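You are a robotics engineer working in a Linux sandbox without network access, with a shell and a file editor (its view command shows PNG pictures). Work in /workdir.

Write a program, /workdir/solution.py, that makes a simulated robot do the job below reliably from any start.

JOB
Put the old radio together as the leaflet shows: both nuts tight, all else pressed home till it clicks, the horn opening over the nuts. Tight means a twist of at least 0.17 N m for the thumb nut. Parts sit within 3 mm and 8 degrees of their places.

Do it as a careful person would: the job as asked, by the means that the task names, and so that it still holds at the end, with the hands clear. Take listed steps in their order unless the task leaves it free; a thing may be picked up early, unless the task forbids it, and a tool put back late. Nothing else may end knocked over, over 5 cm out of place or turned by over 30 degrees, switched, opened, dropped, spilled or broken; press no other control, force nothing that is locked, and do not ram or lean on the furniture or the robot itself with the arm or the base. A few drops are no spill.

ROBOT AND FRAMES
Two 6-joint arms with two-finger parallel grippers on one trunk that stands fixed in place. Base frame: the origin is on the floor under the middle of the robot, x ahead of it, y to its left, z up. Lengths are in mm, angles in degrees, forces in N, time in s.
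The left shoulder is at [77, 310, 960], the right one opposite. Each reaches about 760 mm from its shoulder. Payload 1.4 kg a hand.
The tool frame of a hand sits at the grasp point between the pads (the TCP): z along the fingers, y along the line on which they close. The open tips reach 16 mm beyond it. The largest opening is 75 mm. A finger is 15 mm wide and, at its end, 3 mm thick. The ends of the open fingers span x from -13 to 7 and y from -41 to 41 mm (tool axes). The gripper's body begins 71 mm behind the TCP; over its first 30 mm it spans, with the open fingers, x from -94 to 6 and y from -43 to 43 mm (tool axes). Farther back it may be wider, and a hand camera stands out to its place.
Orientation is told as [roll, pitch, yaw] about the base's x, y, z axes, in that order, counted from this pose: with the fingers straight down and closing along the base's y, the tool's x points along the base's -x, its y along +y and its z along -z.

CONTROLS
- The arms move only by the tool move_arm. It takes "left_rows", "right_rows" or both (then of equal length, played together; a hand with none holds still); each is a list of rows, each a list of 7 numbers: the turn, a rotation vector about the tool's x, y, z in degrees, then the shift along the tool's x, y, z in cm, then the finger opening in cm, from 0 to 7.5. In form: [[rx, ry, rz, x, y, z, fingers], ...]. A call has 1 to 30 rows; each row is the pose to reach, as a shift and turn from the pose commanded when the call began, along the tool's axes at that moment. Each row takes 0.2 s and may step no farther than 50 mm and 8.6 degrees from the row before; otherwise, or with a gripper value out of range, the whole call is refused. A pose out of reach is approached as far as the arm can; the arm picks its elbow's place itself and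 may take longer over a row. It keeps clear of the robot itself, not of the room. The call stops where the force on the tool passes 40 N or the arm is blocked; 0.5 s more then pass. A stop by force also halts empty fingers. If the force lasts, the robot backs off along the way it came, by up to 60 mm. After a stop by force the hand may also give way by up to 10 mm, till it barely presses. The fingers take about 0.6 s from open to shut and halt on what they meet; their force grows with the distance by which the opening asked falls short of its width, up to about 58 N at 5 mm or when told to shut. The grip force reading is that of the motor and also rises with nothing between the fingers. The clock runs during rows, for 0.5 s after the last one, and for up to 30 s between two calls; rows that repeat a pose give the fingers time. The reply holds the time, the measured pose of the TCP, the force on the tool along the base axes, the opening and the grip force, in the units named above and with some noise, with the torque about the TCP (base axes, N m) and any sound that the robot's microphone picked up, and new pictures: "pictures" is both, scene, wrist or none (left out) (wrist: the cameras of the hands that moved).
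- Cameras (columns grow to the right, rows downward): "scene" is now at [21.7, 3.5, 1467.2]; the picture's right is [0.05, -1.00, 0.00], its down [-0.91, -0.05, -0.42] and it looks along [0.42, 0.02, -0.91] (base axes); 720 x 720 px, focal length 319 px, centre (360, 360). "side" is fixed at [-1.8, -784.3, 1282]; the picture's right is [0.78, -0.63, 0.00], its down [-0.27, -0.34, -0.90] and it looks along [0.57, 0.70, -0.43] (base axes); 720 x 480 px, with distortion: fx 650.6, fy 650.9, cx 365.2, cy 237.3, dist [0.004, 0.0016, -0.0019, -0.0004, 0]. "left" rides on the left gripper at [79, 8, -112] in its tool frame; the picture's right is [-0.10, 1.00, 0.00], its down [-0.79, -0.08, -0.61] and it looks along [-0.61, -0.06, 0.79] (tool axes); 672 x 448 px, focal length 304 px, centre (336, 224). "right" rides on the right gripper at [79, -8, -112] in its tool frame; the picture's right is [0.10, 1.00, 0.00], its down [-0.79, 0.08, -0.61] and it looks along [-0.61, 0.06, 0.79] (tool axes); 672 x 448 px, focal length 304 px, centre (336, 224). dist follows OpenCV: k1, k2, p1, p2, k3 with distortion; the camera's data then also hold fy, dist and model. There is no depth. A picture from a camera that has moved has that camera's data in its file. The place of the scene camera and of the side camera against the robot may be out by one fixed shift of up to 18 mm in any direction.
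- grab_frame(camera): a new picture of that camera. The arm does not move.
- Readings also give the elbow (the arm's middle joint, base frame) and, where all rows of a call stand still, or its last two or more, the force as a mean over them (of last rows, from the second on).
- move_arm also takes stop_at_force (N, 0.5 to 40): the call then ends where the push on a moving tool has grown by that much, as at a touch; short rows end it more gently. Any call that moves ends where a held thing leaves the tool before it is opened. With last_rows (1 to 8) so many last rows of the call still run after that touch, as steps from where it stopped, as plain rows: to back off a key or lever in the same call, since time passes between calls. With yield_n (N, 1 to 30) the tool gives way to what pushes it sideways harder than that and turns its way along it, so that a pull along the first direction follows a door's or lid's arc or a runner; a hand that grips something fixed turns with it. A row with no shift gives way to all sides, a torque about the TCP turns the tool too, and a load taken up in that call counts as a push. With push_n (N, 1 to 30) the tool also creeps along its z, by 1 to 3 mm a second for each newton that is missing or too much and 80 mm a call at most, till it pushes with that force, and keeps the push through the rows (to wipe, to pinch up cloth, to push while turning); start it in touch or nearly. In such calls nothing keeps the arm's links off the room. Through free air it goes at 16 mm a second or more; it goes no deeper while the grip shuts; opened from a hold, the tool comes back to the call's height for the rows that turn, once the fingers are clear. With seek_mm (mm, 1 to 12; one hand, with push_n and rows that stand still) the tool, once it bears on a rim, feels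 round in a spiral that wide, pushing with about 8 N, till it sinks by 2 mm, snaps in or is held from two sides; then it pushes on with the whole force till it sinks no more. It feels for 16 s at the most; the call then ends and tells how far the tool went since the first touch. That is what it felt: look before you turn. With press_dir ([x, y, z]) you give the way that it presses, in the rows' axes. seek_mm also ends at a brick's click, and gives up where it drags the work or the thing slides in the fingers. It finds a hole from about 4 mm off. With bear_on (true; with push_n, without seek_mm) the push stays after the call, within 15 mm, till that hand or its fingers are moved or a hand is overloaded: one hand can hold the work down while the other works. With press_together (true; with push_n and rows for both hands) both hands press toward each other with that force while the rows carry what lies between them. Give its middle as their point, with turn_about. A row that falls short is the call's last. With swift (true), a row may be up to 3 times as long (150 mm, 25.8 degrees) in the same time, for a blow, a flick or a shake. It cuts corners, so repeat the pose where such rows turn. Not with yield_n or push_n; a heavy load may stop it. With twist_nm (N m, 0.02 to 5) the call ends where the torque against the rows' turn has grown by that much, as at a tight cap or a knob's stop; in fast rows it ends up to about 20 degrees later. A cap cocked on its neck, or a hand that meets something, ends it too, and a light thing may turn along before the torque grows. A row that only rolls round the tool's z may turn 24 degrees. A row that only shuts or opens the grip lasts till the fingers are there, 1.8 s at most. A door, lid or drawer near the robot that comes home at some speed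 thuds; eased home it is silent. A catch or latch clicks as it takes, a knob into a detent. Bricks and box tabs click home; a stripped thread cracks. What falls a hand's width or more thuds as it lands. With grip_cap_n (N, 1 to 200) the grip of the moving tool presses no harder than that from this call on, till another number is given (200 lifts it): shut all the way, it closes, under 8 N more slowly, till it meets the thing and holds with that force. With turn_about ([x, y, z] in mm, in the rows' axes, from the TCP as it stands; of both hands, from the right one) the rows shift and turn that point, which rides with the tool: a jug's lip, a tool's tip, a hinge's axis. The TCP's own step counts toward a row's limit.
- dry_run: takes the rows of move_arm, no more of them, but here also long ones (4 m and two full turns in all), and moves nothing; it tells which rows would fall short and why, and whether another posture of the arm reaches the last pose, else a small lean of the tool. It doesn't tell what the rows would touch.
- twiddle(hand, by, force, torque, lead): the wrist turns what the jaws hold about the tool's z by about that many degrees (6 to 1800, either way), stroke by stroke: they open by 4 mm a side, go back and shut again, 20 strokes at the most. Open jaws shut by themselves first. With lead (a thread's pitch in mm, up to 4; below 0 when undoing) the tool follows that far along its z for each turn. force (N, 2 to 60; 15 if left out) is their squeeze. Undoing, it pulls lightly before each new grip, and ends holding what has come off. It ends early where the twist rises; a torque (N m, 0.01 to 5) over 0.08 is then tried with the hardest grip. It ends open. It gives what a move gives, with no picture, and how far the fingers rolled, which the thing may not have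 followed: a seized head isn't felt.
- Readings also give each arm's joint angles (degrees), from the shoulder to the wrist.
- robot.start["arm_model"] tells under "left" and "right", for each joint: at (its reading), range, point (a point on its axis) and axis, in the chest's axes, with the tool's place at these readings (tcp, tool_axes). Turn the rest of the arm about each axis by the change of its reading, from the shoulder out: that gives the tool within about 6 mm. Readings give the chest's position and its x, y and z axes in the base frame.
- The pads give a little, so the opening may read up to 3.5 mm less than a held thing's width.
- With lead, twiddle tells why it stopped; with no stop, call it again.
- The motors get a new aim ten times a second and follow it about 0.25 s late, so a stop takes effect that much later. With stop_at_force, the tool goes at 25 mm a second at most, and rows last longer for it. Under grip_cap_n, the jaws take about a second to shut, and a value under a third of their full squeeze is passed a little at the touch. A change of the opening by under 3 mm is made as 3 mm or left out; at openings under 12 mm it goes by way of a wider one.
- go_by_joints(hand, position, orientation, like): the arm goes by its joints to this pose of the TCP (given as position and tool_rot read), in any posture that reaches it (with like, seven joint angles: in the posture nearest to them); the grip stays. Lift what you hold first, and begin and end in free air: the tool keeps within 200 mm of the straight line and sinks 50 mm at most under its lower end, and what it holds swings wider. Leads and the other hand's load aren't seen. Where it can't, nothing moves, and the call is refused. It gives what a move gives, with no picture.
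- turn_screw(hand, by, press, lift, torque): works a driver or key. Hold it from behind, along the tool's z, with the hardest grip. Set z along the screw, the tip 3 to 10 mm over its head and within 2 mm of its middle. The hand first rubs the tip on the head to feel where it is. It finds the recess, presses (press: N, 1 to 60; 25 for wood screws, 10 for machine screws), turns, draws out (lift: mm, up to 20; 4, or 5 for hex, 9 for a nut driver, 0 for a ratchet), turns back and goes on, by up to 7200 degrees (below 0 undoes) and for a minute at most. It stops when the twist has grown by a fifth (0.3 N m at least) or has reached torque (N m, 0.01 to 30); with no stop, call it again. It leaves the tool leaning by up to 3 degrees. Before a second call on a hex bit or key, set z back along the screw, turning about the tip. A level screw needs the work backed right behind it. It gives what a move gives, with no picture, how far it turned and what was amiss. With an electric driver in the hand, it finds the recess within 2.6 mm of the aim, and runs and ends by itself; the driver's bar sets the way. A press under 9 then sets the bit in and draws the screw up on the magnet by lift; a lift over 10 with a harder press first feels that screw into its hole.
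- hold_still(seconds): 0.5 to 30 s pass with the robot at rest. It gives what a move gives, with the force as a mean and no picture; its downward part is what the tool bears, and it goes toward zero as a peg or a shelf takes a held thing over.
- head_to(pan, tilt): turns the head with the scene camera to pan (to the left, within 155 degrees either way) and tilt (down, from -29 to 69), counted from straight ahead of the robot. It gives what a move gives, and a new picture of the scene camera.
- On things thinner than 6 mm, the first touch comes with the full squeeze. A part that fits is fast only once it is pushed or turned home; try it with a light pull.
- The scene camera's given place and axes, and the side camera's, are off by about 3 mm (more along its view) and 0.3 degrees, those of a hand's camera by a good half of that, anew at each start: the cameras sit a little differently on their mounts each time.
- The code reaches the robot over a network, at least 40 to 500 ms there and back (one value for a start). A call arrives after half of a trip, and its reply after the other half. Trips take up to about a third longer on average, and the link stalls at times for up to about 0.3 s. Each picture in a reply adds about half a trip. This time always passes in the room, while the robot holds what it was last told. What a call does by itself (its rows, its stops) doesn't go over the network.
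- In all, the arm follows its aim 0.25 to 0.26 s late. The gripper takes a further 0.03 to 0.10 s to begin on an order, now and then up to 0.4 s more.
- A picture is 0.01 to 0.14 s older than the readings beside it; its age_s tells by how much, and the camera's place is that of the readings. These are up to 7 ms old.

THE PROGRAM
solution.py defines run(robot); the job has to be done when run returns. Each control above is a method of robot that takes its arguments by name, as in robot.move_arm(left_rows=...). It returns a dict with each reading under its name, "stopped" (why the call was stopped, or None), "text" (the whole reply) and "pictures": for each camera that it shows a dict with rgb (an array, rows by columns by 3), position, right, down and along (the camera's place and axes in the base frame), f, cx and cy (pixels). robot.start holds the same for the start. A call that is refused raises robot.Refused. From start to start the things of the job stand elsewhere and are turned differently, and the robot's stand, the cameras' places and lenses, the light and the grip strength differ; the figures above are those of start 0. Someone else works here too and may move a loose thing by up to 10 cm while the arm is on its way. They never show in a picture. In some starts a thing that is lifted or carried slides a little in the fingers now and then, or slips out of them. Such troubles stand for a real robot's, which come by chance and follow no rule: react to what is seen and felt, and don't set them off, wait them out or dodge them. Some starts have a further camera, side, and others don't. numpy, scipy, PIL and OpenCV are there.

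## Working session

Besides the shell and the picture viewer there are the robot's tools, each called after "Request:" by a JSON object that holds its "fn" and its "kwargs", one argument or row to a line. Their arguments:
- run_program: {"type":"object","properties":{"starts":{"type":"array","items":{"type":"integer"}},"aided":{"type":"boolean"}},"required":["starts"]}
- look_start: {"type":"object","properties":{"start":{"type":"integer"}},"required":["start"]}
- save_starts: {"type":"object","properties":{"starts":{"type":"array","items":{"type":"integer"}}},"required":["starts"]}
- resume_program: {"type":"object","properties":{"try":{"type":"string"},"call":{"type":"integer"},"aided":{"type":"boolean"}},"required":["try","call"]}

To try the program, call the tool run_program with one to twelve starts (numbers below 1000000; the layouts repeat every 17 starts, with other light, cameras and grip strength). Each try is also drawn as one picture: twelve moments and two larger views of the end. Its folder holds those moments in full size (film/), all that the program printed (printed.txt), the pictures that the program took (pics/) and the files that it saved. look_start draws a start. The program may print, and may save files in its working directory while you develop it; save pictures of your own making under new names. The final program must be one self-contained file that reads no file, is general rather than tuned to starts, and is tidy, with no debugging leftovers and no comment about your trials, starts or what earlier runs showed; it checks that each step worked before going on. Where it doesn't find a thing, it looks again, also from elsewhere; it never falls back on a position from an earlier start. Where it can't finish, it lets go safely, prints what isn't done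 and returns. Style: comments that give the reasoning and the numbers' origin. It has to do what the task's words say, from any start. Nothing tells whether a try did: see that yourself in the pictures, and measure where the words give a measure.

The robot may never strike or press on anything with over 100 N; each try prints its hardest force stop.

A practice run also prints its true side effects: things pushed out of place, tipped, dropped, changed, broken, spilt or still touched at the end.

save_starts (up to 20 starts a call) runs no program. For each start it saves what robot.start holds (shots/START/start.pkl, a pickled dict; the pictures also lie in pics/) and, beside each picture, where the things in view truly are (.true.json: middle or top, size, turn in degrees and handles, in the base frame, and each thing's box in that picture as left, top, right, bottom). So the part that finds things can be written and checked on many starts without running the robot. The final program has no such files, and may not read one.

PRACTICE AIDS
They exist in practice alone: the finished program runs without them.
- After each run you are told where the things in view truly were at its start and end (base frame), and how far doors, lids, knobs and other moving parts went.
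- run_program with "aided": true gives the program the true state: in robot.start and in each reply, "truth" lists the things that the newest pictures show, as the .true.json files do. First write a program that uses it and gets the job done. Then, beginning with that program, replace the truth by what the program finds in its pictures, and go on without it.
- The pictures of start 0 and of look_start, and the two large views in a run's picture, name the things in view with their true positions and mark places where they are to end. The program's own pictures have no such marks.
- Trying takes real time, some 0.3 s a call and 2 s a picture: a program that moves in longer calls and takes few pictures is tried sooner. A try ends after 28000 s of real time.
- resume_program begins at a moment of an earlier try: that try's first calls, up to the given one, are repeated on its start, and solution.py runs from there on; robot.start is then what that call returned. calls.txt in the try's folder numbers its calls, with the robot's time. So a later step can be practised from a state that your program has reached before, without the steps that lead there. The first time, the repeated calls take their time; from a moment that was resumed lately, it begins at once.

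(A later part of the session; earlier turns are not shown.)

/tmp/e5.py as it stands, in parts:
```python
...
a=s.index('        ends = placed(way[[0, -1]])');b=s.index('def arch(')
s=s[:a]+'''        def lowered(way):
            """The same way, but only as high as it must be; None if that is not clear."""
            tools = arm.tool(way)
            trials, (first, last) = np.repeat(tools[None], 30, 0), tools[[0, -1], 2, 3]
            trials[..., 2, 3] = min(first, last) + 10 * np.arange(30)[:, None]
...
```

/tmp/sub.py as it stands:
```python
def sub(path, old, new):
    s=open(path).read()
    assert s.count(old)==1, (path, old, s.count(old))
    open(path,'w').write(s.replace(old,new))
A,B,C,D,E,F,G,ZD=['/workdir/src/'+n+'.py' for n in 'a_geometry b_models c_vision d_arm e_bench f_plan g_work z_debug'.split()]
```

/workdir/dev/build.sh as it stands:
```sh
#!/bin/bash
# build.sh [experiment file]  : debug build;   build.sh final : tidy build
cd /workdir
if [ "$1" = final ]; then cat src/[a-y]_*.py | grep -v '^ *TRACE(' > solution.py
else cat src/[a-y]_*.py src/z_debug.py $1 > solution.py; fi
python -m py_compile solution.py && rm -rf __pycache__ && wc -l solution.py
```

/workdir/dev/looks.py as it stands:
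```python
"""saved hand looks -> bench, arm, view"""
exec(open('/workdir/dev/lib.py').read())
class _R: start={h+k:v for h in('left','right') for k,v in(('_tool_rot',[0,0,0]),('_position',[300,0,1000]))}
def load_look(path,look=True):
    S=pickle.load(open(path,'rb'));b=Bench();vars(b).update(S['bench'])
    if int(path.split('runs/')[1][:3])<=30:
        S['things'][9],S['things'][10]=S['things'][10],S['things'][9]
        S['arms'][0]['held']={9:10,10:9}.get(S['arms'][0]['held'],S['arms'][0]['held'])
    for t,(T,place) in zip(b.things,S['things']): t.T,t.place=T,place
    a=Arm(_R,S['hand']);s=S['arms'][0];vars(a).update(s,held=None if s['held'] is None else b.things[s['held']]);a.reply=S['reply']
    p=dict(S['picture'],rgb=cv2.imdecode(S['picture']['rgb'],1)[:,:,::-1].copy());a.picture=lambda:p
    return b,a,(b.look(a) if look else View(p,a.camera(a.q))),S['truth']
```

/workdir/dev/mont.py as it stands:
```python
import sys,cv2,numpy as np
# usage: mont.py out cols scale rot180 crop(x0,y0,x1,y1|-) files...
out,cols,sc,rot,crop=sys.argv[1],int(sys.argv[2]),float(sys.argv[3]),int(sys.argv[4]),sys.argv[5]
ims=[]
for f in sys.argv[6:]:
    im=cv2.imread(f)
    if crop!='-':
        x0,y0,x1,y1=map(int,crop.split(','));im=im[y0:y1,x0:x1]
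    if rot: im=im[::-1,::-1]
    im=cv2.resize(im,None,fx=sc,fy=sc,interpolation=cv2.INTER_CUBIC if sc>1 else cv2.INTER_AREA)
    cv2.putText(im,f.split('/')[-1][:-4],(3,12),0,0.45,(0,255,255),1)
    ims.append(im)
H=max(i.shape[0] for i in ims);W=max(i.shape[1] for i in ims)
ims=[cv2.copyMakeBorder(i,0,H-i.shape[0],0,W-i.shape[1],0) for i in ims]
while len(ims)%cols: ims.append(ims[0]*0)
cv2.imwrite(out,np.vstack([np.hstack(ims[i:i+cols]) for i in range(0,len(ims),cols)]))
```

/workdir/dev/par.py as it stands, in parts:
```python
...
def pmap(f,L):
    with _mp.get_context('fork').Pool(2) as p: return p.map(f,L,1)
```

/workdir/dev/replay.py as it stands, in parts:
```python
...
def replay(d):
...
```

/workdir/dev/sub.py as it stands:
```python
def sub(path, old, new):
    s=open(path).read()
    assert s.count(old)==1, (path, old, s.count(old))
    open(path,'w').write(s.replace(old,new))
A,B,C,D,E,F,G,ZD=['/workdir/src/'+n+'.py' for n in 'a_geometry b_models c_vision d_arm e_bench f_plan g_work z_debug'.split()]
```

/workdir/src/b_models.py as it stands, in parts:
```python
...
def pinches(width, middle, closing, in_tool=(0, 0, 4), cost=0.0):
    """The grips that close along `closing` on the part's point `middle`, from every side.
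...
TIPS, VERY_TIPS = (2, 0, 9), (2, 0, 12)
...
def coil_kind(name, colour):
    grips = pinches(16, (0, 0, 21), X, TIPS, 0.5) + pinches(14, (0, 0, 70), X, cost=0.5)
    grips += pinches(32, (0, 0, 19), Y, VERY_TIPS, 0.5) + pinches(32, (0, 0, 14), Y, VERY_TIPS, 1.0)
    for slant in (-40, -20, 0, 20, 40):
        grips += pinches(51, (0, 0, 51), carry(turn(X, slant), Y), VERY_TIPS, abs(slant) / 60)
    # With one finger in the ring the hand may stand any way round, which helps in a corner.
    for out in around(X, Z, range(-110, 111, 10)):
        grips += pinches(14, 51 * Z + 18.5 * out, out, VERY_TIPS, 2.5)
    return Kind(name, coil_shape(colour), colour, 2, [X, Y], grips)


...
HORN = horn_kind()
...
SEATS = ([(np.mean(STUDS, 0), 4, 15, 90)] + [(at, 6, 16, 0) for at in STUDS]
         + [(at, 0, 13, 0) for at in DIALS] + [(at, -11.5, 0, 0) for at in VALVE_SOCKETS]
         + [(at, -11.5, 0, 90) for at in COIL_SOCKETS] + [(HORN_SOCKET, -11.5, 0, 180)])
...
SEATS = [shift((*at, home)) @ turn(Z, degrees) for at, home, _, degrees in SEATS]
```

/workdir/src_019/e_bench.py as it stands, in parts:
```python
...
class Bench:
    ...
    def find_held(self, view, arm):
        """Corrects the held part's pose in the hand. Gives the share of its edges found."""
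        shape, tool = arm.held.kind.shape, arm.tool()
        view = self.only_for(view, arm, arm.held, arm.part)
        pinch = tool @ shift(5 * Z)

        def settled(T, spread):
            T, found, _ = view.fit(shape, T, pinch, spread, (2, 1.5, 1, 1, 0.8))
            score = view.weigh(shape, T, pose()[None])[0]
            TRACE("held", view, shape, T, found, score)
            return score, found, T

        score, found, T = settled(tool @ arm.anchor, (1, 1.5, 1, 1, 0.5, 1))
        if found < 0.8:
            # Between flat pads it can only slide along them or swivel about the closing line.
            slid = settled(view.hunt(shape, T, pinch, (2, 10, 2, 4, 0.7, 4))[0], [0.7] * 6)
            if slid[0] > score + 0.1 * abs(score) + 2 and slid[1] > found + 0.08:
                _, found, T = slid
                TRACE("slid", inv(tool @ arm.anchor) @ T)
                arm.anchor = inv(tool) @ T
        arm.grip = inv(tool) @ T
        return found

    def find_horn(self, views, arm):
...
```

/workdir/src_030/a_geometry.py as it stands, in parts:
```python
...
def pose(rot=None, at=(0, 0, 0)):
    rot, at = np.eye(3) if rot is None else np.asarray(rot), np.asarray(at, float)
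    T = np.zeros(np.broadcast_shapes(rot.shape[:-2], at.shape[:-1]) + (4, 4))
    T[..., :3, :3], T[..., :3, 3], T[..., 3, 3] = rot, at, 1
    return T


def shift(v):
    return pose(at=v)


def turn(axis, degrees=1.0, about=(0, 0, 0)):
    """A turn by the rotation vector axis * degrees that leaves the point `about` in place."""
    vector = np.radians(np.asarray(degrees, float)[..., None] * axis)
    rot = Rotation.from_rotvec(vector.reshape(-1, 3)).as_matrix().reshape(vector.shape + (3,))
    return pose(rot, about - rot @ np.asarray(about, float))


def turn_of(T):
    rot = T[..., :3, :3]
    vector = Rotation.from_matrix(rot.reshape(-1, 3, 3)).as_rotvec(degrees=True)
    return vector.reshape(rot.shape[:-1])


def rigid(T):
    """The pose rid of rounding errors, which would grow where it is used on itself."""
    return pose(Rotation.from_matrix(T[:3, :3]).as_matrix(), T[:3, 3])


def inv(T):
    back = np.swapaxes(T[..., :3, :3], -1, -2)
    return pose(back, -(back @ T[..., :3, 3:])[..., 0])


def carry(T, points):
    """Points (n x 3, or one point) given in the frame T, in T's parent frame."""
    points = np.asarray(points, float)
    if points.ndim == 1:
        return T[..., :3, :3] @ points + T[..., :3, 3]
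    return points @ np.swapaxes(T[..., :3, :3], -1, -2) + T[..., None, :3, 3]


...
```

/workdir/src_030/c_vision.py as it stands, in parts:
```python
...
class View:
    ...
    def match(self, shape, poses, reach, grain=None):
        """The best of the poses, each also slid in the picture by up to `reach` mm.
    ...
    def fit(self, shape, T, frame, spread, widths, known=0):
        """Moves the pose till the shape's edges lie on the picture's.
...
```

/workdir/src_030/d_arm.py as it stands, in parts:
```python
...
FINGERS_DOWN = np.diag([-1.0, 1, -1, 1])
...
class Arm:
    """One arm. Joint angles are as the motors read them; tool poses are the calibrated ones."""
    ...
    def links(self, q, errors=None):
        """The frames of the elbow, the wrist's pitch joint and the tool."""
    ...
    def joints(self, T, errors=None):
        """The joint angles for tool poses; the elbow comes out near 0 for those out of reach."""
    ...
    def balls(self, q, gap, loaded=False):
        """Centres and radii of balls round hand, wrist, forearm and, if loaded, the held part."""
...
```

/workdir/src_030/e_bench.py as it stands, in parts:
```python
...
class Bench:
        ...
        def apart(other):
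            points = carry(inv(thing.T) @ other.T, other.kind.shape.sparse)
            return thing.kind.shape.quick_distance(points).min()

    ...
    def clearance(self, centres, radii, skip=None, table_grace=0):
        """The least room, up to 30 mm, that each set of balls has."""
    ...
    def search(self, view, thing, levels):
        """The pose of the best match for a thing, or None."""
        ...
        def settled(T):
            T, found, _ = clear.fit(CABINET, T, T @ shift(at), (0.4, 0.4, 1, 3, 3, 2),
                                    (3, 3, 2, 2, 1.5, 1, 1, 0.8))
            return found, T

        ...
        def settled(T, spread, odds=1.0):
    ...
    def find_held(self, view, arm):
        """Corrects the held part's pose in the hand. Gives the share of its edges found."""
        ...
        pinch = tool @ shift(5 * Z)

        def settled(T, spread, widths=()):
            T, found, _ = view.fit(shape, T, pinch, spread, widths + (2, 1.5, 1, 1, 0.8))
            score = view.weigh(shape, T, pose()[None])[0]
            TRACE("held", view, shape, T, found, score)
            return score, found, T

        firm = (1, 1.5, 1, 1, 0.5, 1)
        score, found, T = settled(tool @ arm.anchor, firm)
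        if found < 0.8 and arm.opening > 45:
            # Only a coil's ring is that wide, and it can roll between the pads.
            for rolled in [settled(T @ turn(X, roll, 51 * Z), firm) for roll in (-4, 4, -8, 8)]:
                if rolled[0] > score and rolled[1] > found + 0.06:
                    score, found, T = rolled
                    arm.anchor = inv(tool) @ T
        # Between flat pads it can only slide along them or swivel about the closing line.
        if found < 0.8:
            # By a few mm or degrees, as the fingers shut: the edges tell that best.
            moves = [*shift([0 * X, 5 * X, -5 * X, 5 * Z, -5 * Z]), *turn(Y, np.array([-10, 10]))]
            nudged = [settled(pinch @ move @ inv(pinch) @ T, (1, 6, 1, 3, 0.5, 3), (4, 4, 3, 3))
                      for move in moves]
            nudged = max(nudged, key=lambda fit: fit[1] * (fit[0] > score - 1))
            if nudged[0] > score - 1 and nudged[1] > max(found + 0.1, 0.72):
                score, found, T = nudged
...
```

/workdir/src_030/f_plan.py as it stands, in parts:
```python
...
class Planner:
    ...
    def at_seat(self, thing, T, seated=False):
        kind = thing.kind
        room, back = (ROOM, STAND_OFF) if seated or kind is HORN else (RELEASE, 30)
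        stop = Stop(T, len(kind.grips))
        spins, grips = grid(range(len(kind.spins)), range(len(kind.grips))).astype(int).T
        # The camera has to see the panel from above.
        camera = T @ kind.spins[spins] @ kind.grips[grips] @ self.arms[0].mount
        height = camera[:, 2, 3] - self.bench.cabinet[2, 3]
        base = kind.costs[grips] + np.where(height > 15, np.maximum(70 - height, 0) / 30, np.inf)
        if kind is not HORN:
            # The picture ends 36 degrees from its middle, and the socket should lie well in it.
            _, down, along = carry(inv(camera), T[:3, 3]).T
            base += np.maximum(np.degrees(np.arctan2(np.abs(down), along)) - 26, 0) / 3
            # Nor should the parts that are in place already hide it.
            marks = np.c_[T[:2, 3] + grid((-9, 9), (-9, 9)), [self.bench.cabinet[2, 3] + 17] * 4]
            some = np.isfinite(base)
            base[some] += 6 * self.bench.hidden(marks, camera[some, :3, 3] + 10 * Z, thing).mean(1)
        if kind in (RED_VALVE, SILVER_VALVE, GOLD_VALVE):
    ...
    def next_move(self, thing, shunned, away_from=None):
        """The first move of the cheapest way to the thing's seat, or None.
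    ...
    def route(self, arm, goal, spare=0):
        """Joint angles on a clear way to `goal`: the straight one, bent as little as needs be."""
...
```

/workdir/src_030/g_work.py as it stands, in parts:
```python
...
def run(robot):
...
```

```bash
cd /workdir; tail -14 runs/030_start103/calls.txt | cut -c1-260; cat runs/030_start103/printed.txt | tail; ls runs/030_start103 runs/030_start103/film; ls runs/030_start103/pics | tail -8
```

```text
702 1707.6 s move_arm
703 1709.2 s move_arm
704 1710.9 s move_arm
705 1712.6 s move_arm
706 1714.3 s move_arm
707 1715.9 s move_arm
708 1717.6 s move_arm
709 1720.0 s move_arm
710 1721.7 s move_arm
711 1724.0 s move_arm
712 1726.5 s move_arm
713 1731.4 s move_arm
714 1732.9 s move_arm
715 1737.0 s move_arm
link: it is not where it was
silver valve: the fingers met something
gold valve: the fingers did not close on it as they should
drawing back: the arm was stopped on its way back
The radio is put together.
runs/030_start103:
calls.txt
film
film.png
pics
printed.txt
solution.py

runs/030_start103/film:
00_0s.png
01_62s.png
02_102s.png
03_220s.png
04_376s.png
05_572s.png
06_788s.png
07_895s.png
08_1055s.png
09_1276s.png
10_1522s.png
11_1737s.png
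745_left.json
745_left.png
747_left.json
747_left.png
750_left.json
750_left.png
752_left.json
752_left.png
```

```bash
cd /workdir && cat > dev/t56.py <<'EOF'
exec(open('/workdir/dev/lib.py').read());exec(open('/workdir/dev/replay.py').read())
B=pickle.load(open('dev/benches.pkl','rb'))
d=[d for d in B if int(d[-2:])%17==1][0]
b=Bench();b.cabinet,b.table,b.wall,b.rim,Ts=B[d];b.wall-=10
print(b.cabinet[:3,3],b.table,b.wall)
arms=[Arm(_R,'left'),Arm(_R,'right')]
for f in sorted(glob.glob('runs/030_start103/pics/7[2-5]*.json')):
    j=json.load(open(f));a=arms['right' in f]
    if 'scene' in f: continue
    C=pose(np.array([j['right'],j['down'],j['along']]).T,j['position']);T=rigid(C)@inv(a.mount)
    q=a.joints(T);print(f[-14:],T[:3,3].round(),'z',T[:3,2].round(2),'x',T[:3,0].round(2),'q',q.round(),'wrist',a.links(q)[1][:3,3].round())
EOF
python dev/t56.py; python dev/mont.py v/m.png 2 1 0 - runs/030_start103/film/11_1737s.png runs/030_start103/pics/750_left.png runs/030_start103/pics/752_left.png
```

```text
[528.07 -47.63 815.09] 751.0864575050836 647.0741222285953
730_right.json [ 431. -353. 1029.] z [ 0.55  0.21 -0.81] x [-0.65  0.72 -0.25] q [-21.   5.  95.  52.  23.  28.] wrist [ 336. -407. 1240.]
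732_right.json [ 531. -370.  826.] z [ 0.39  0.65 -0.65] x [0.27 0.59 0.76] q [-28.  53.  85.  38.  50.  91.] wrist [ 450. -503.  974.]
736_right.json [ 557. -333.  822.] z [ 0.38  0.65 -0.66] x [0.28 0.6  0.75] q [-22.  54.  84.  32.  48.  99.] wrist [ 470. -463.  972.]
/739_left.json [ 211.  517. 1041.] z [ 0.1   0.14 -0.99] x [-0.57 -0.8  -0.17] q [55.  0. 90. 80. -0.  0.] wrist [ 212.  518. 1285.]
/741_left.json [ 415. -170.  969.] z [ 0.62 -0.15 -0.77] x [-0.7  -0.55 -0.46] q [-56.  50.  43.  56.  26. -80.] wrist [ 321.  -89. 1181.]
/743_left.json [463. -26. 958.] z [ 0.44 -0.41 -0.8 ] x [-0.4   0.71 -0.58] q [-40.  31.  75.  37.  -2.  17.] wrist [ 373.   39. 1176.]
/745_left.json [463. -26. 958.] z [ 0.44 -0.41 -0.8 ] x [-0.4   0.71 -0.58] q [-40.  31.  75.  37.  -2.  17.] wrist [ 373.   39. 1176.]
/747_left.json [ 411. -171.  969.] z [ 0.62 -0.15 -0.77] x [-0.7  -0.55 -0.46] q [-57.  49.  43.  56.  26. -80.] wrist [ 318.  -90. 1181.]
/750_left.json [ 411. -172.  970.] z [ 0.62 -0.15 -0.77] x [-0.7  -0.55 -0.46] q [-57.  49.  43.  56.  26. -80.] wrist [ 318.  -90. 1181.]
/752_left.json [462. -26. 958.] z [ 0.43 -0.41 -0.8 ] x [-0.4   0.71 -0.58] q [-40.  31.  75.  37.  -2.  17.] wrist [ 374.   40. 1177.]
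```

View /workdir/v/m.png

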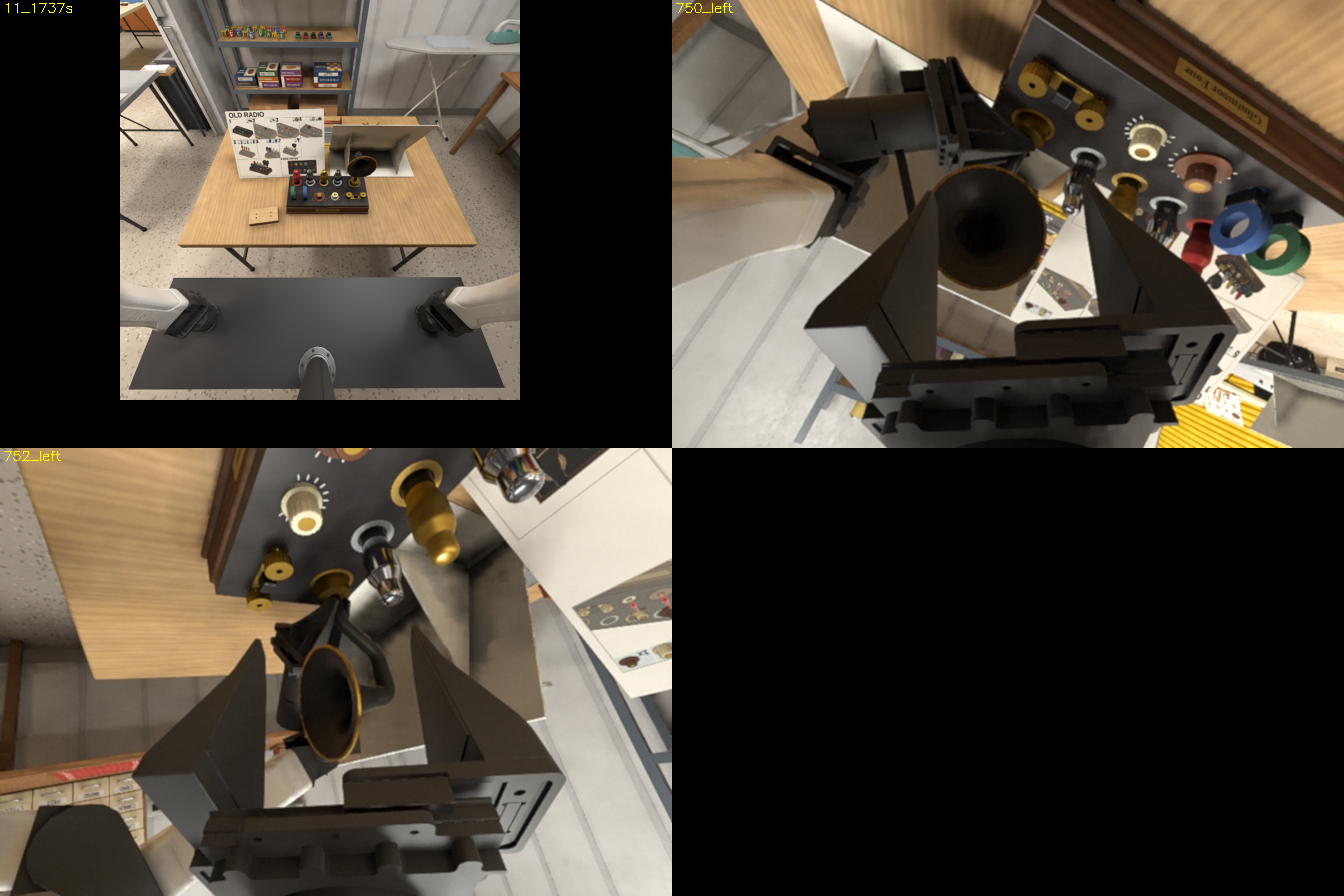

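```bash
cd /workdir && cat >> dev/t56.py <<'EOF'
for th,seat in zip(b.things[:11],SEATS): th.place=seat
th=b.things[11];th.T=Ts[11];b.things[12].T=None
for a in arms: a.errors[8]=b.table-740
P=Planner(b,arms);m=P.next_move(th,0);G=HORN.grips[m.grip];a=m.arm
print(a.name,m.final,(m.start@G@shift(-55*Z))[:3,[3,2,0]].T.round(2))
tool=m.end@G;print('seat',tool[:3,[3,2,0]].T.round(2),a.joints(tool).round())
th.T=None;th.place=SEATS[11]
def put(a,q):
    T=a.tool(q,np.zeros(15))@inv(FINGERS_DOWN);a.reply={a.name+'_position':T[:3,3],a.name+'_tool_rot':Rotation.from_matrix(T[:3,:3]).as_euler('xyz',degrees=True),a.name+'_finger_gap':30}
put(a,a.joints(tool@shift(-55*Z)));a.gap=30;put(arms[0],np.array([-40,31,75,37,-2,17.]))
for x in arms:
    w=P.route(x,x.parked);print(x.name)
    for q in w[::3]:
        c,r=x.balls(q,x.gap);print('  ',q.round(),x.tool(q)[:3,3].round(),'room %.0f'%b.clearance(c,r),'apart %.0f'%P.apart(x,c,r))
    put(x,x.parked)
EOF
python dev/t56.py | tail -32
```

```text
right True [[ 534.87 -376.41  833.26]
 [   0.35    0.68   -0.64]
 [   0.3     0.57    0.77]]
seat [[ 567.2  -170.16  850.4 ]
 [   0.01    0.77   -0.64]
 [   0.      0.64    0.77]] [-3. 69. 50. 64. 50. 86.]
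left
   [-40.  31.  75.  37.  -2.  17.] [462. -28. 970.] room 30 apart 171
   [-38.  30.  75.  38.  -2.  17.] [469. -14. 972.] room 30 apart 176
   [-33.  29.  76.  40.  -2.  16.] [484.  29. 976.] room 30 apart 197
   [-25.  26.  77.  44.  -2.  14.] [500.  99. 984.] room 30 apart 249
   [-15.  23.  79.  48.  -1.  13.] [503. 187. 993.] room 30 apart 331
   [-3. 19. 81. 54. -1. 10.] [ 486.  282. 1004.] room 30 apart 432
   [10. 15. 83. 59. -1.  8.] [ 446.  369. 1015.] room 30 apart 535
   [22. 11. 85. 65. -1.  6.] [ 390.  437. 1025.] room 30 apart 618
   [34.  7. 87. 70. -0.  4.] [ 329.  481. 1035.] room 30 apart 678
   [43.  4. 88. 75. -0.  2.] [ 276.  504. 1042.] room 30 apart 720
   [50.  2. 89. 78. -0.  1.] [ 237.  513. 1047.] room 30 apart 741
   [54.  0. 90. 80. -0.  0.] [ 215.  516. 1050.] room 29 apart 747
right
   [-8. 71. 38. 79. 49. 79.] [ 567. -212.  886.] room 18 apart inf
   [-9. 70. 39. 80. 49. 77.] [ 566. -221.  890.] room 25 apart inf
   [-11.  66.  41.  80.  46.  73.] [ 560. -246.  903.] room 30 apart inf
   [-15.  60.  46.  80.  42.  67.] [ 548. -284.  923.] room 30 apart inf
   [-20.  53.  51.  80.  36.  58.] [ 524. -333.  946.] room 30 apart inf
   [-26.  44.  58.  80.  30.  48.] [ 487. -384.  971.] room 30 apart inf
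   [-32.  34.  65.  80.  24.  38.] [ 437. -431.  994.] room 30 apart inf
   [-39.  25.  72.  80.  17.  27.] [ 380. -469. 1013.] room 30 apart inf
   [-44.  16.  78.  80.  11.  18.] [ 323. -494. 1029.] room 30 apart inf
   [-49.   9.  84.  80.   6.  10.] [ 273. -508. 1040.] room 30 apart inf
   [-53.   4.  87.  80.   2.   4.] [ 236. -514. 1047.] room 30 apart inf
   [-55.   1.  90.  80.   0.   1.] [ 215. -516. 1050.] room 30 apart inf
```

```bash
cd /workdir && python - <<'EOF'
exec(open('/workdir/dev/sub.py').read())
sub(B,"""    for slant in (-40, -20, 0, 20, 40):
        grips += pinches(51, (0, 0, 51), carry(turn(X, slant), Y), VERY_TIPS, abs(slant) / 60)
""","""    # Across the ring at a slant of over 30 degrees, a pad would meet the base first and roll it.
    for slant in (-28, -15, 0, 15, 28):
        grips += pinches(51, (0, 0, 51), carry(turn(X, slant), Y), VERY_TIPS, (slant / 28) ** 2)
""")
sub(E,"""        def settled(T, spread, widths=()):
            T, found, _ = view.fit(shape, T, pinch, spread, widths + (2, 1.5, 1, 1, 0.8))
""","""        def settled(T, spread, widths=(), frame=pinch):
            T, found, _ = view.fit(shape, T, frame, spread, widths + (2, 1.5, 1, 1, 0.8))
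""")
sub(E,"""        firm = (1, 1.5, 1, 1, 0.5, 1)
        score, found, T = settled(tool @ arm.anchor, firm)
        if found < 0.8 and arm.opening > 45:
            # Only a coil's ring is that wide, and it can roll between the pads.
            for rolled in [settled(T @ turn(X, roll, 51 * Z), firm) for roll in (-4, 4, -8, 8)]:
                if rolled[0] > score and rolled[1] > found + 0.06:
                    score, found, T = rolled
                    arm.anchor = inv(tool) @ T
""","""        score, found, T = settled(tool @ arm.anchor, (1, 1.5, 1, 1, 0.5, 1))
        if arm.opening > 45:
            # Only a coil's ring is that wide, and it can roll between the pads.
            rolled = [settled(T @ turn(X, roll, 51 * Z), (4, 1, 1, 0.5, 0.5, 0.5), (),
                              T @ shift(51 * Z)) for roll in (-18, -12, -7, -3, 3, 7, 12, 18)]
            rolled = max(rolled, key=lambda fit: fit[1] + fit[0] / 300)
            if rolled[0] > score and rolled[1] > max(found + 0.03, 0.7):
                score, found, T = rolled
                TRACE("rolled", inv(tool @ arm.anchor) @ T)
                arm.anchor = inv(tool) @ T
""")
EOF
grep -n "nudged" src/z_debug.py
cat > dev/t57.py <<'EOF'
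"""ring grips: what find_held does over all looks of a final move"""
import os;os.environ['OMP_NUM_THREADS']='1';os.environ['OPENBLAS_NUM_THREADS']='1'
exec(open('/workdir/dev/looks.py').read());from par import pmap
import glob,re,sys
said=[]
def TRACE(w,*a):
    if w in('nudged','slid','rolled'): said.append('%s%s'%(w,np.round(turn_of(a[0]),0)))
def one(run):
    L=open(run+'/log.txt').read().split('\n');out=''
    for i,l in enumerate(L):
        m=re.search(r'PLAN (green coil|blue coil) [LR] grip (\d+).*(final|spare)',l)
        if not m or (m[1]=='blue coil' and m[3]=='final'): continue
        looks=[]
        for j in range(i+1,len(L)-1):
            if 'PLAN' in L[j] or 'SETBACK' in L[j]: break
            k=re.match(r' *[\d.]+ +look (\d+)',L[j])
            if k and 'held #' in L[j+1]: looks.append(int(k[1]))
        s='%s g%s %s '%(run[-11:],m[2],m[3]);anchor=None
        for k in looks[:6]:
            b,a,v,_=load_look(run+'/looks/%04d.pkl'%k)
            if a.opening<45: s='';break
            if anchor is not None: a.anchor=anchor
            said.clear();f=b.find_held(v,a);anchor=a.anchor
            s+=' | %.2f '%f+' '.join(said)
        if s: out+=s+'\n'
    print(out,end='',flush=True)
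pmap(one,sorted(sum([glob.glob('/workdir/runs/'+g) for g in sys.argv[1].split(',')],[])))
EOF
time python dev/t57.py '02[4568]_*'
```

```text
024_start56 g157 final  | 0.86  | 0.89  | 0.81 
024_start55 g174 final  | 0.76 rolled[-0.  0.  1.] | 0.83  | 0.84 
024_start57 g157 final  | 0.86  | 0.95  | 0.87 
024_start57 g189 spare  | 0.83  | 0.88 
024_start58 g133 final  | 0.90 rolled[-6. -0.  0.] | 0.91  | 0.87  | 0.84  | 0.85  | 0.84 
025_start48 g174 final 
025_start48 g174 final  | 0.80 nudged[ 4. -0.  0.] | 0.86  | 0.83 
025_start48 g170 spare  | 0.76  | 0.78 
025_start49 g170 spare  | 0.78  | 0.81 
025_start49 g174 final  | 0.80  | 0.78  | 0.74 
025_start59 g157 final  | 0.84  | 0.92  | 0.84 
025_start60 g144 final  | 0.84  | 0.80 rolled[ 1. -1.  1.]
026_start50 g207 final  | 0.79  | 0.72  | 0.75  | 0.78 
026_start50 g188 spare  | 0.82  | 0.84 
026_start51 g174 final  | 0.84  | 0.85 rolled[ 0. -2.  0.] | 0.85 
026_start51 g187 spare  | 0.82  | 0.87 rolled[ 2. -0. -0.]
026_start51 g242 spare  | 0.78 rolled[ 7. -1. -0.] | 0.81 
026_start54 g132 final  | 0.87 rolled[-6.  0. -0.] | 0.87  | 0.90 
026_start52 g225 spare  | 0.80  | 0.83 
026_start52 g207 final  | 0.89  | 0.83  | 0.82  | 0.82 
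026_start65 g174 final  | 0.76  | 0.79  | 0.79 
026_start65 g170 spare  | 0.78  | 0.82 
026_start67 g132 final  | 0.92 rolled[-8. -0. -0.] | 0.89  | 0.90  | 0.89  | 0.90  | 0.90 rolled[ 1. -0.  0.]
026_start67 g186 final  | 0.86  | 0.87  | 0.88 
026_start67 g188 spare  | 0.83  | 0.84 
028_start70 g242 final  | 0.84 rolled[ 9. -0. -0.] | 0.85  | 0.85  | 0.81 
028_start70 g191 spare  | 0.92  | 0.91 
028_start71 g132 final  | 0.85  | 0.89  | 0.93 rolled[-6. -0. -1.] | 0.94  | 0.94  | 0.94 
028_start75 g133 final  | 0.84 rolled[-9. -0.  0.] | 0.88  | 0.86  | 0.87  | 0.89 
028_start79 g207 final  | 0.82  | 0.84 rolled[ 1. -0. -0.]
real	0m23.469s
user	0m41.125s
sys	0m0.767s
```

```bash
cd /workdir && ONLY="9 10" python dev/t53.py | sed 's/ hid all 0.00 low 0.00 marks 0.00//'
```

```text
L10 cab [540.   9.] yaw -0
  blue coil    [L w32 z17 +1>+1 c15.4(2.8,1.8)] [L w51 z59 -31>+60 c4.4(2.0,2.4)] eye [  8. 146.  49.]
  green coil   [L w51 z55 +31>-60 c6.0(2.7,3.3)] eye [ -8.  69. 183.]
L15 cab [536.  57.] yaw -0
  blue coil    [L w14 z57 +29>+29 c22.0(5.8,5.4)] [L w51 z59 -31>+60 c4.4(2.0,2.4)] eye [  8. 146.  49.]
  green coil   [L w51 z51 +9>+9 c14.3(1.7,1.7)] [L w51 z59 -31>+60 c4.5(2.0,2.4)] eye [  8. 146.  49.]
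L1 cab [528. -48.] yaw -0
  blue coil    [L w51 z59 -31>+60 c4.6(2.3,2.3)] eye [  8. 146.  49.]
  green coil   [L w51 z58 -31>+61 c5.2(2.9,2.3)] eye [  9. 146.  52.]
L0 cab [591. -36.] yaw -0
  blue coil    [L w51 z59 -31>+60 c5.1(2.8,2.4)] eye [  8. 146.  49.]
  green coil   [L w14 z57 +29>+29 c22.6(6.5,5.4)] [L w51 z59 -31>+60 c4.3(2.0,2.3)] eye [  8. 146.  49.]
L3 cab [531. -29.] yaw -0
  blue coil    [L w14 z52 +31>-61 c11.0(5.5,5.5)] eye [-48.  69. 176.]
  green coil   [L w51 z53 +21>-72 c9.0(4.1,4.9)] eye [ 47.  90. 159.]
L2 cab [531.  33.] yaw 179
  blue coil    [R w51 z57 +41>-52 c6.3(4.2,2.2)] eye [ 43.  46. 186.]
  green coil   [L w32 z14 +11>+11 c19.9(3.6,2.9)] [R w51 z57 +41>-52 c6.4(4.1,2.3)] eye [ 43.  46. 186.]
L5 cab [528. -91.] yaw -0
  blue coil    [L w51 z59 -31>+60 c5.7(3.5,2.2)] eye [  8. 146.  49.]
  green coil   [L w51 z53 +21>-71 c5.6(2.5,3.2)] eye [-37.  90. 163.]
L4 cab [594. -94.] yaw 0
  blue coil    [L w51 z59 -31>+60 c4.6(2.3,2.3)] eye [  8. 146.  49.]
  green coil   [L w32 z17 +1>+1 c14.4(2.0,1.9)] [L w51 z59 -31>+60 c4.3(2.0,2.2)] eye [  8. 146.  49.]
L6 cab [535. -38.] yaw -0
  blue coil    [L w51 z55 +31>-61 c6.7(3.6,3.2)] eye [-41.  69. 176.]
  green coil   [L w51 z56 -21>+72 c7.5(3.1,4.3)] eye [ 21. 143.  31.]
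L7 cab [586.  23.] yaw 1
  blue coil    [L w51 z59 -31>+60 c4.5(2.1,2.4)] eye [  8. 146.  49.]
  green coil   [L w51 z53 +21>-70 c7.2(2.6,4.5)] eye [ -8.  90. 169.]
L8 cab [543.   4.] yaw -0
  blue coil    [L w51 z58 -31>+61 c7.6(4.3,3.2)] eye [  6. 146.  48.]
  green coil   [L w51 z53 +21>-72 c9.7(4.1,5.6)] eye [-61.  90. 152.]
L11 cab [581.  63.] yaw 0
  blue coil    [L w51 z59 -31>+60 c4.5(2.0,2.4)] eye [  8. 146.  49.]
  green coil   [L w51 z57 +41>-50 c7.1(4.4,2.8)] eye [ -8.  46. 193.]
L9 cab [527. -14.] yaw 1
  blue coil    [L w14 z49 +19>+19 c21.8(6.1,4.5)] [L w51 z59 -31>+60 c4.4(2.1,2.3)] eye [  8. 146.  49.]
  green coil   [L w51 z58 -31>+61 c6.1(3.4,2.7)] eye [  6. 146.  48.]
L14 cab [543.  55.] yaw 0
  blue coil    [L w51 z51 +9>+9 c14.3(1.8,1.7)] [L w51 z59 -31>+60 c4.4(2.0,2.4)] eye [  8. 146.  49.]
  green coil   [L w51 z59 -31>+60 c6.4(4.0,2.4)] eye [  8. 146.  49.]
L12 cab [533. -84.] yaw -1
  blue coil    [L w51 z59 -31>+60 c4.5(2.3,2.2)] eye [  8. 146.  49.]
  green coil   [R w51 z51 +11>+11 c16.2(2.3,1.8)] [L w51 z59 -31>+60 c4.8(2.6,2.2)] eye [  8. 146.  49.]
L16 cab [538.  19.] yaw -0
  blue coil    [L w51 z55 +31>-60 c6.3(2.8,3.5)] eye [ -8.  69. 183.]
  green coil   [L w51 z58 -31>+61 c6.3(3.8,2.5)] eye [  9. 146.  52.]
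```

```bash
cd /workdir && grep valve v/t53.txt | sed 's/.*c[0-9.]*(\([0-9.,]*\))\] eye/\1/; s/ hid.*//' | awk '{print $NF}' | tr -d '].' | sort -n | tr '\n' ' '; python - <<'EOF'
exec(open('/workdir/dev/sub.py').read())
sub(F,"""        base = kind.costs[grips] + np.where(height > 15, np.maximum(70 - height, 0) / 30, np.inf)
""","""        grazing = np.interp(height, (15, 32, 70), (5, 1.3, 0))
        base = kind.costs[grips] + np.where(height > 15, grazing, np.inf)
""")
EOF
echo; ONLY="5 6 7 8 9 10 11" python dev/t53.py | sed 's/ hid all 0.00 low 0.00 marks 0.00//' > v/t53b.txt; grep -A7 "^L[36] " v/t53b.txt; grep horn v/t53b.txt | cut -c1-150; grep -c NONE v/t53b.txt
```

```text
42 42 42 42 42 42 42 42 66 66 66 66 66 66 66 66 66 66 66 66 66 66 66 66 66 66 66 66 66 66 66 66 66 66 66 66 66 66 66 66 66 66 66 66 90 90 90 90 90 90 90 90 90 90 90 113 113 179 179 179 179 179 179 192 
L3 cab [531. -29.] yaw -0
  red valve    [L w33 z51 +25>-60 c6.6(1.5,5.2)] eye [ -8.  61. 179.]
  silver valve [L w33 z51 -25>+60 c6.6(2.0,4.6)] eye [-137.  -29.   42.]
  gold valve   [R w33 z52 +35>-50 c11.2(2.5,0.9)] [R w33 z52 +40>+40 c1.7(0.6,1.1)] eye [-113.  -74.   90.]
  silver valve [L w33 z52 +35>-50 c12.0(1.9,1.0)] [R w33 z52 +40>+40 c1.7(0.6,1.1)] eye [-113.  -74.   90.]
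  blue coil    [L w14 z52 +31>-61 c11.0(5.5,5.5)] eye [-48.  69. 176.]
  green coil   [L w51 z53 +21>-72 c9.0(4.1,4.9)] eye [ 47.  90. 159.]
  horn         [R w22 z148 +40>+40 c10.1(1.4,8.7)] eye [-105.   -8.  186.]
--
L6 cab [535. -38.] yaw -0
  red valve    [L w22 z80 +28>-60 c17.9(6.6,4.2)] [L w33 z52 +30>+30 c1.3(0.5,0.9)] eye [-120.   40.  113.]
  silver valve [L w33 z49 -5>-5 c11.8(1.6,1.2)] [L w33 z52 -35>+50 c2.7(1.0,1.7)] eye [-137.  -29.   66.]
  gold valve   [L w33 z51 -25>+60 c6.6(2.1,4.5)] eye [-137.  -29.   42.]
  silver valve [L w33 z52 -35>+50 c4.0(1.0,3.1)] eye [-133.   44.   66.]
  blue coil    [L w51 z55 +31>-61 c6.7(3.6,3.2)] eye [-41.  69. 176.]
  green coil   [L w51 z55 +31>-64 c7.5(4.5,3.0)] eye [-67.  69. 164.]
  horn         [R w22 z148 +40>+40 c10.1(1.4,8.7)] eye [-105.   -8.  186.]
  horn         [R w19 z118 -10>+80 c27.4(2.2,2.3)] [R w14 z47 -50>-50 c5.9(1.2,4.7)] eye [ -8. -35. 183.]
  horn         [R w19 z123 +63>-40 c28.7(4.0,1.4)] [R w14 z47 -50>-50 c9.5(4.1,5.4)] eye [ -8. -35. 183.]
  horn         [R w14 z47 -50>-50 c6.7(0.9,5.8)] eye [ -8. -35. 183.]
  horn         [R w22 z146 -12>+81 c7.8(2.0,5.8)] eye [158.  11.  93.]
  horn         [R w16 z75 +23>+35 c41.3(2.1,1.6)] [R w16 z80 +36>-40 c31.4(1.1,1.0)] [R w26 z150 +76>+76 c12.3(5.5,6.8)] eye [-96. -79. 166.]
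  horn         [R w22 z148 +40>+40 c10.1(1.4,8.7)] eye [-105.   -8.  186.]
  horn         [R w22 z148 +40>+40 c10.0(1.4,8.6)] eye [-105.   -8.  186.]
  horn         [R w16 z80 +40>-50 c31.0(1.0,1.3)] [R w26 z150 +77>+77 c11.6(5.8,5.8)] eye [-108.  -58.  161.]
  horn         [R w22 z148 +40>+40 c10.1(1.4,8.7)] eye [-105.   -8.  186.]
  horn         [R w14 z47 +79>-50 c29.2(4.4,0.8)] [R w14 z47 -50>-50 c6.8(0.8,6.0)] eye [ -8. -35. 183.]
  horn         [R w14 z47 -50>-50 c6.6(1.0,5.6)] eye [ -8. -35. 183.]
  horn         [R w19 z118 -61>+80 c35.1(4.0,2.3)] [R w26 z150 +76>+76 c11.8(5.4,6.4)] eye [-96. -79. 166.]
  horn         [R w16 z80 +22>-69 c37.4(3.8,3.2)] [R w26 z150 +76>+76 c13.3(6.7,6.6)] eye [-96. -79. 166.]
  horn         [R w16 z80 +50>-40 c30.6(1.3,1.1)] [R w22 z148 +40>+40 c11.0(2.4,8.6)] eye [-105.   -8.  186.]
  horn         [R w14 z47 -50>-50 c6.7(1.6,5.1)] eye [ -8. -35. 183.]
  horn         [R w19 z118 -18>+80 c28.7(3.2,2.5)] [R w14 z47 -50>-50 c11.2(6.1,5.1)] eye [ -8. -35. 183.]
0
```

```bash
cd /workdir && sed -n 70,82p src/z_debug.py | cut -c1-250; grep -h "fitted" runs/02[4-8]_*/log.txt | grep valve | cut -c1-140 | head -8; cat dev/ends.py; cat dev/ends.txt | cut -c1-100 | head -3
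```

```text
    elif what == "fitted":
        w, arm, thing = a
        view = w.bench.look(arm)
        cab = w.bench.find_socket(view, arm, thing.place[:3, 3])
        if cab is not None:
            seat = cab @ thing.place
            T, found, _ = view.fit(thing.kind.shape, seat, seat, (2, 2, 2, 2, 2, 4), (3, 3, 2, 2, 1, 1, 1))
            TRACE("seated", view, thing.kind.shape, T, found)
            say("FITTED", thing.kind.name, "rel", _six(inv(seat) @ T), "truth", _truth_off(w, thing))
        keep_state(w, "done%d" % w.bench.things.index(thing))
    elif what == "nut":
        w, arm, thing, tight = a
        truth = []
import numpy as np,sys
S=np.array([(-42,-117.4,817),(-42,-88.4,819),(-42,-146.4,819),(-42,35,816),(-42,-30,816),(42,135,836),(42,75,836),(42,15,836),(42,-45,836),(-42,140,831),(-42,92,831),(45,-122.3,893)])
allowed=[[0],[1,2],[1,2],[3],[4],[5],[6,8],[7],[6,8],[9],[10],[11]]
for l in open('/workdir/dev/ends.txt'):
    h,r=l.split('|');n,x,y,yaw=map(float,h.split());P=[list(map(float,p.split())) for p in r.split(';')]
    best=None
    for dy in np.linspace(-.5,.5,11):
        a=np.radians(yaw+90+dy);R=np.array([[np.cos(a),np.sin(a)],[-np.sin(a),np.cos(a)]])
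        L=np.array([[*(R@(np.array(p[:2])-(x,y))),p[2]] for p in P])
        D=np.array([min((L[i]-S[k] for k in allowed[i]),key=np.linalg.norm) for i in range(12)])
        D[:,:2]-=np.clip(np.median(D[:,:2],0),-.5,.5)
        d=np.linalg.norm(D,axis=1)
        if best is None or d.sum()<best.sum(): best=d
    ang=[(P[i][3]-yaw+90)%180-90 for i in(0,9,10)]+[(P[11][3]-yaw+180)%360-180]
    print(int(n),np.round(best,1),'max %.1f'%best.max(),'turn',ang)
100 535 59 -90 | 493 -58 817 90; 492 -86 819; 492 -28 819; 493 95 816; 493 30 816; 577 195 836; 577 
101 535 10 -90 | 492 -108 817 -90; 492 -136 819; 492 -78 819; 493 45 816; 493 -20 816; 578 145 836; 
102 584 -40 -91 | 540 -158 817 -91; 540 -186 819; 541 -128 819; 542 -5 816; 541 -70 816; 627 94 836;
```

```bash
cd /workdir && grep -H "FITTED" runs/02[2-8]_*/log.txt | grep valve | python -c "
import sys,re,numpy as np
R=[]
for l in sys.stdin:
    m=re.findall(r'\[([-\d. ]+)\]',l.split('rel')[1]);p,t=[np.array(x.split(),float) for x in m[:2]]
    mid=p[:2]+43*np.radians([t[1],-t[0]]);R.append((np.linalg.norm(mid),np.linalg.norm(t[:2]),l[5:16],l.split('FITTED')[1].strip()[:110]))
R.sort(reverse=True);print(len(R),np.percentile([r[0] for r in R],[50,90,97,100]).round(1))
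for r in R[:8]: print('%.1f %.1f'%r[:2],*r[2:])
"; python dev/ends.py
```

```text
95 [2.3 5.1 6.  8.1]
8.1 2.2 028_start70 silver valve rel [ 6.4  0.2 -3. ] [-0.2  2.2 -0. ] truth []
7.5 7.5 025_start59 silver valve rel [ 1.9 -0.4 -4.9] [-0.6  7.5 -0. ] truth []
6.3 7.0 026_start54 silver valve rel [ 1.  -0.2 -3.2] [-0.1  7.  -0. ] truth []
5.9 5.1 025_start60 silver valve rel [ 2.1  0.1 -2.5] [-0.5  5.1 -0. ] truth []
5.6 4.8 023_start45 silver valve rel [ 2.   0.2 -2.7] [0.5 4.8 0. ] truth [([624.0, 15.0, 836.0], -173.0, 1)]
5.6 5.4 026_start62 silver valve rel [ 1.5 -0.4 -2.7] [-0.7  5.4 -0. ] truth []
5.5 5.6 026_start50 silver valve rel [ 1.3 -0.3 -2.9] [-0.1  5.6 -0. ] truth []
5.4 7.5 028_start71 silver valve rel [-0.2  0.4 -3.1] [0.8 7.5 0. ] truth []
100 [0.3 1.  1.1 0.4 0.5 0.6 0.6 1.2 0.6 0.5 0.4 0.3] max 1.2 turn [0.0, 0.0, -2.0, 1.0]
101 [0.7 0.5 0.6 0.1 0.3 0.8 0.8 1.3 0.3 0.3 0.1 0.7] max 1.3 turn [0.0, 0.0, 1.0, 0.0]
102 [1.  0.6 0.4 0.  0.5 0.3 0.8 0.7 1.  0.1 0.5 0.3] max 1.0 turn [0.0, 1.0, 1.0, 1.0]
103 [0.6 1.1 0.4 0.  0.  2.  1.4 0.  0.  0.  0.  0.3] max 2.0 turn [0.0, 0.0, 0.0, 2.0]
104 [1.  0.2 0.4 0.4 0.4 0.1 0.7 3.5 0.4 0.3 0.2 0.7] max 3.5 turn [0.0, 0.0, -1.0, 1.0]
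105 [0.5 0.3 0.2 0.4 0.5 0.9 0.4 0.5 0.4 0.5 0.5 0.9] max 0.9 turn [1.0, 1.0, 0.0, 1.0]
106 [0.8 0.4 0.4 0.6 0.7 1.8 0.6 1.7 0.9 0.1 0.4 0.8] max 1.8 turn [0.0, 0.0, 1.0, -1.0]
107 [0.5 0.9 0.6 0.4 0.1 1.1 0.6 0.9 1.1 0.  0.3 0.5] max 1.1 turn [0.0, 0.0, 1.0, 0.0]
```

```bash
cd /workdir && dev/build.sh final && awk 'length>100' solution.py | wc -l && python dev/unused.py && grep -c TRACE solution.py; python -c "import ast;ast.parse(open('solution.py').read())"; diff <(cat runs/030_start100/solution.py) solution.py; cp -r src src_031
```

```text
2700 solution.py
0
global _
global _
global _
0
303c303
< COIL_SOCKETS = [(-42, 140), (-42, 92)]
---
> COIL_SOCKETS = [(-42, 92), (-42, 140)]
315c315
<     for ((x, y), colour), pin in itertools.product(zip(COIL_SOCKETS, (GREEN, BLUE)), (-9, 9)):
---
>     for ((x, y), colour), pin in itertools.product(zip(COIL_SOCKETS, (BLUE, GREEN)), (-9, 9)):
467,468c467,469
<     for slant in (-40, -20, 0, 20, 40):
<         grips += pinches(51, (0, 0, 51), carry(turn(X, slant), Y), VERY_TIPS, abs(slant) / 60)
---
>     # Across the ring at a slant of over 30 degrees, a pad would meet the base first and roll it.
>     for slant in (-28, -15, 0, 15, 28):
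>         grips += pinches(51, (0, 0, 51), carry(turn(X, slant), Y), VERY_TIPS, (slant / 28) ** 2)
499a501,502
> # The leaflet's steps: link, nuts, knobs, valves, coils, horn. The hand brings the coils in over
> # the cabinet's end, so the inner one comes first: the outer one would hide it from the camera.
501c504
<          GREEN_COIL, BLUE_COIL, HORN]
---
>          BLUE_COIL, GREEN_COIL, HORN]
1561,1562c1564,1565
<         def settled(T, spread, widths=()):
<             T, found, _ = view.fit(shape, T, pinch, spread, widths + (2, 1.5, 1, 1, 0.8))
---
>         def settled(T, spread, widths=(), frame=pinch):
>             T, found, _ = view.fit(shape, T, frame, spread, widths + (2, 1.5, 1, 1, 0.8))
1566,1568c1569,1570
<         firm = (1, 1.5, 1, 1, 0.5, 1)
<         score, found, T = settled(tool @ arm.anchor, firm)
<         if found < 0.8 and arm.opening > 45:
---
>         score, found, T = settled(tool @ arm.anchor, (1, 1.5, 1, 1, 0.5, 1))
>         if arm.opening > 45:
1570,1573c1572,1577
<             for rolled in [settled(T @ turn(X, roll, 51 * Z), firm) for roll in (-4, 4, -8, 8)]:
<                 if rolled[0] > score and rolled[1] > found + 0.06:
<                     score, found, T = rolled
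<                     arm.anchor = inv(tool) @ T
---
>             rolled = [settled(T @ turn(X, roll, 51 * Z), (4, 1, 1, 0.5, 0.5, 0.5), (),
>                               T @ shift(51 * Z)) for roll in (-18, -12, -7, -3, 3, 7, 12, 18)]
>             rolled = max(rolled, key=lambda fit: fit[1] + fit[0] / 300)
>             if rolled[0] > score and rolled[1] > max(found + 0.03, 0.7):
>                 score, found, T = rolled
>                 arm.anchor = inv(tool) @ T
1754c1758,1759
<         base = kind.costs[grips] + np.where(height > 15, np.maximum(70 - height, 0) / 30, np.inf)
---
>         grazing = np.interp(height, (15, 32, 70), (5, 1.3, 0))
>         base = kind.costs[grips] + np.where(height > 15, grazing, np.inf)
```

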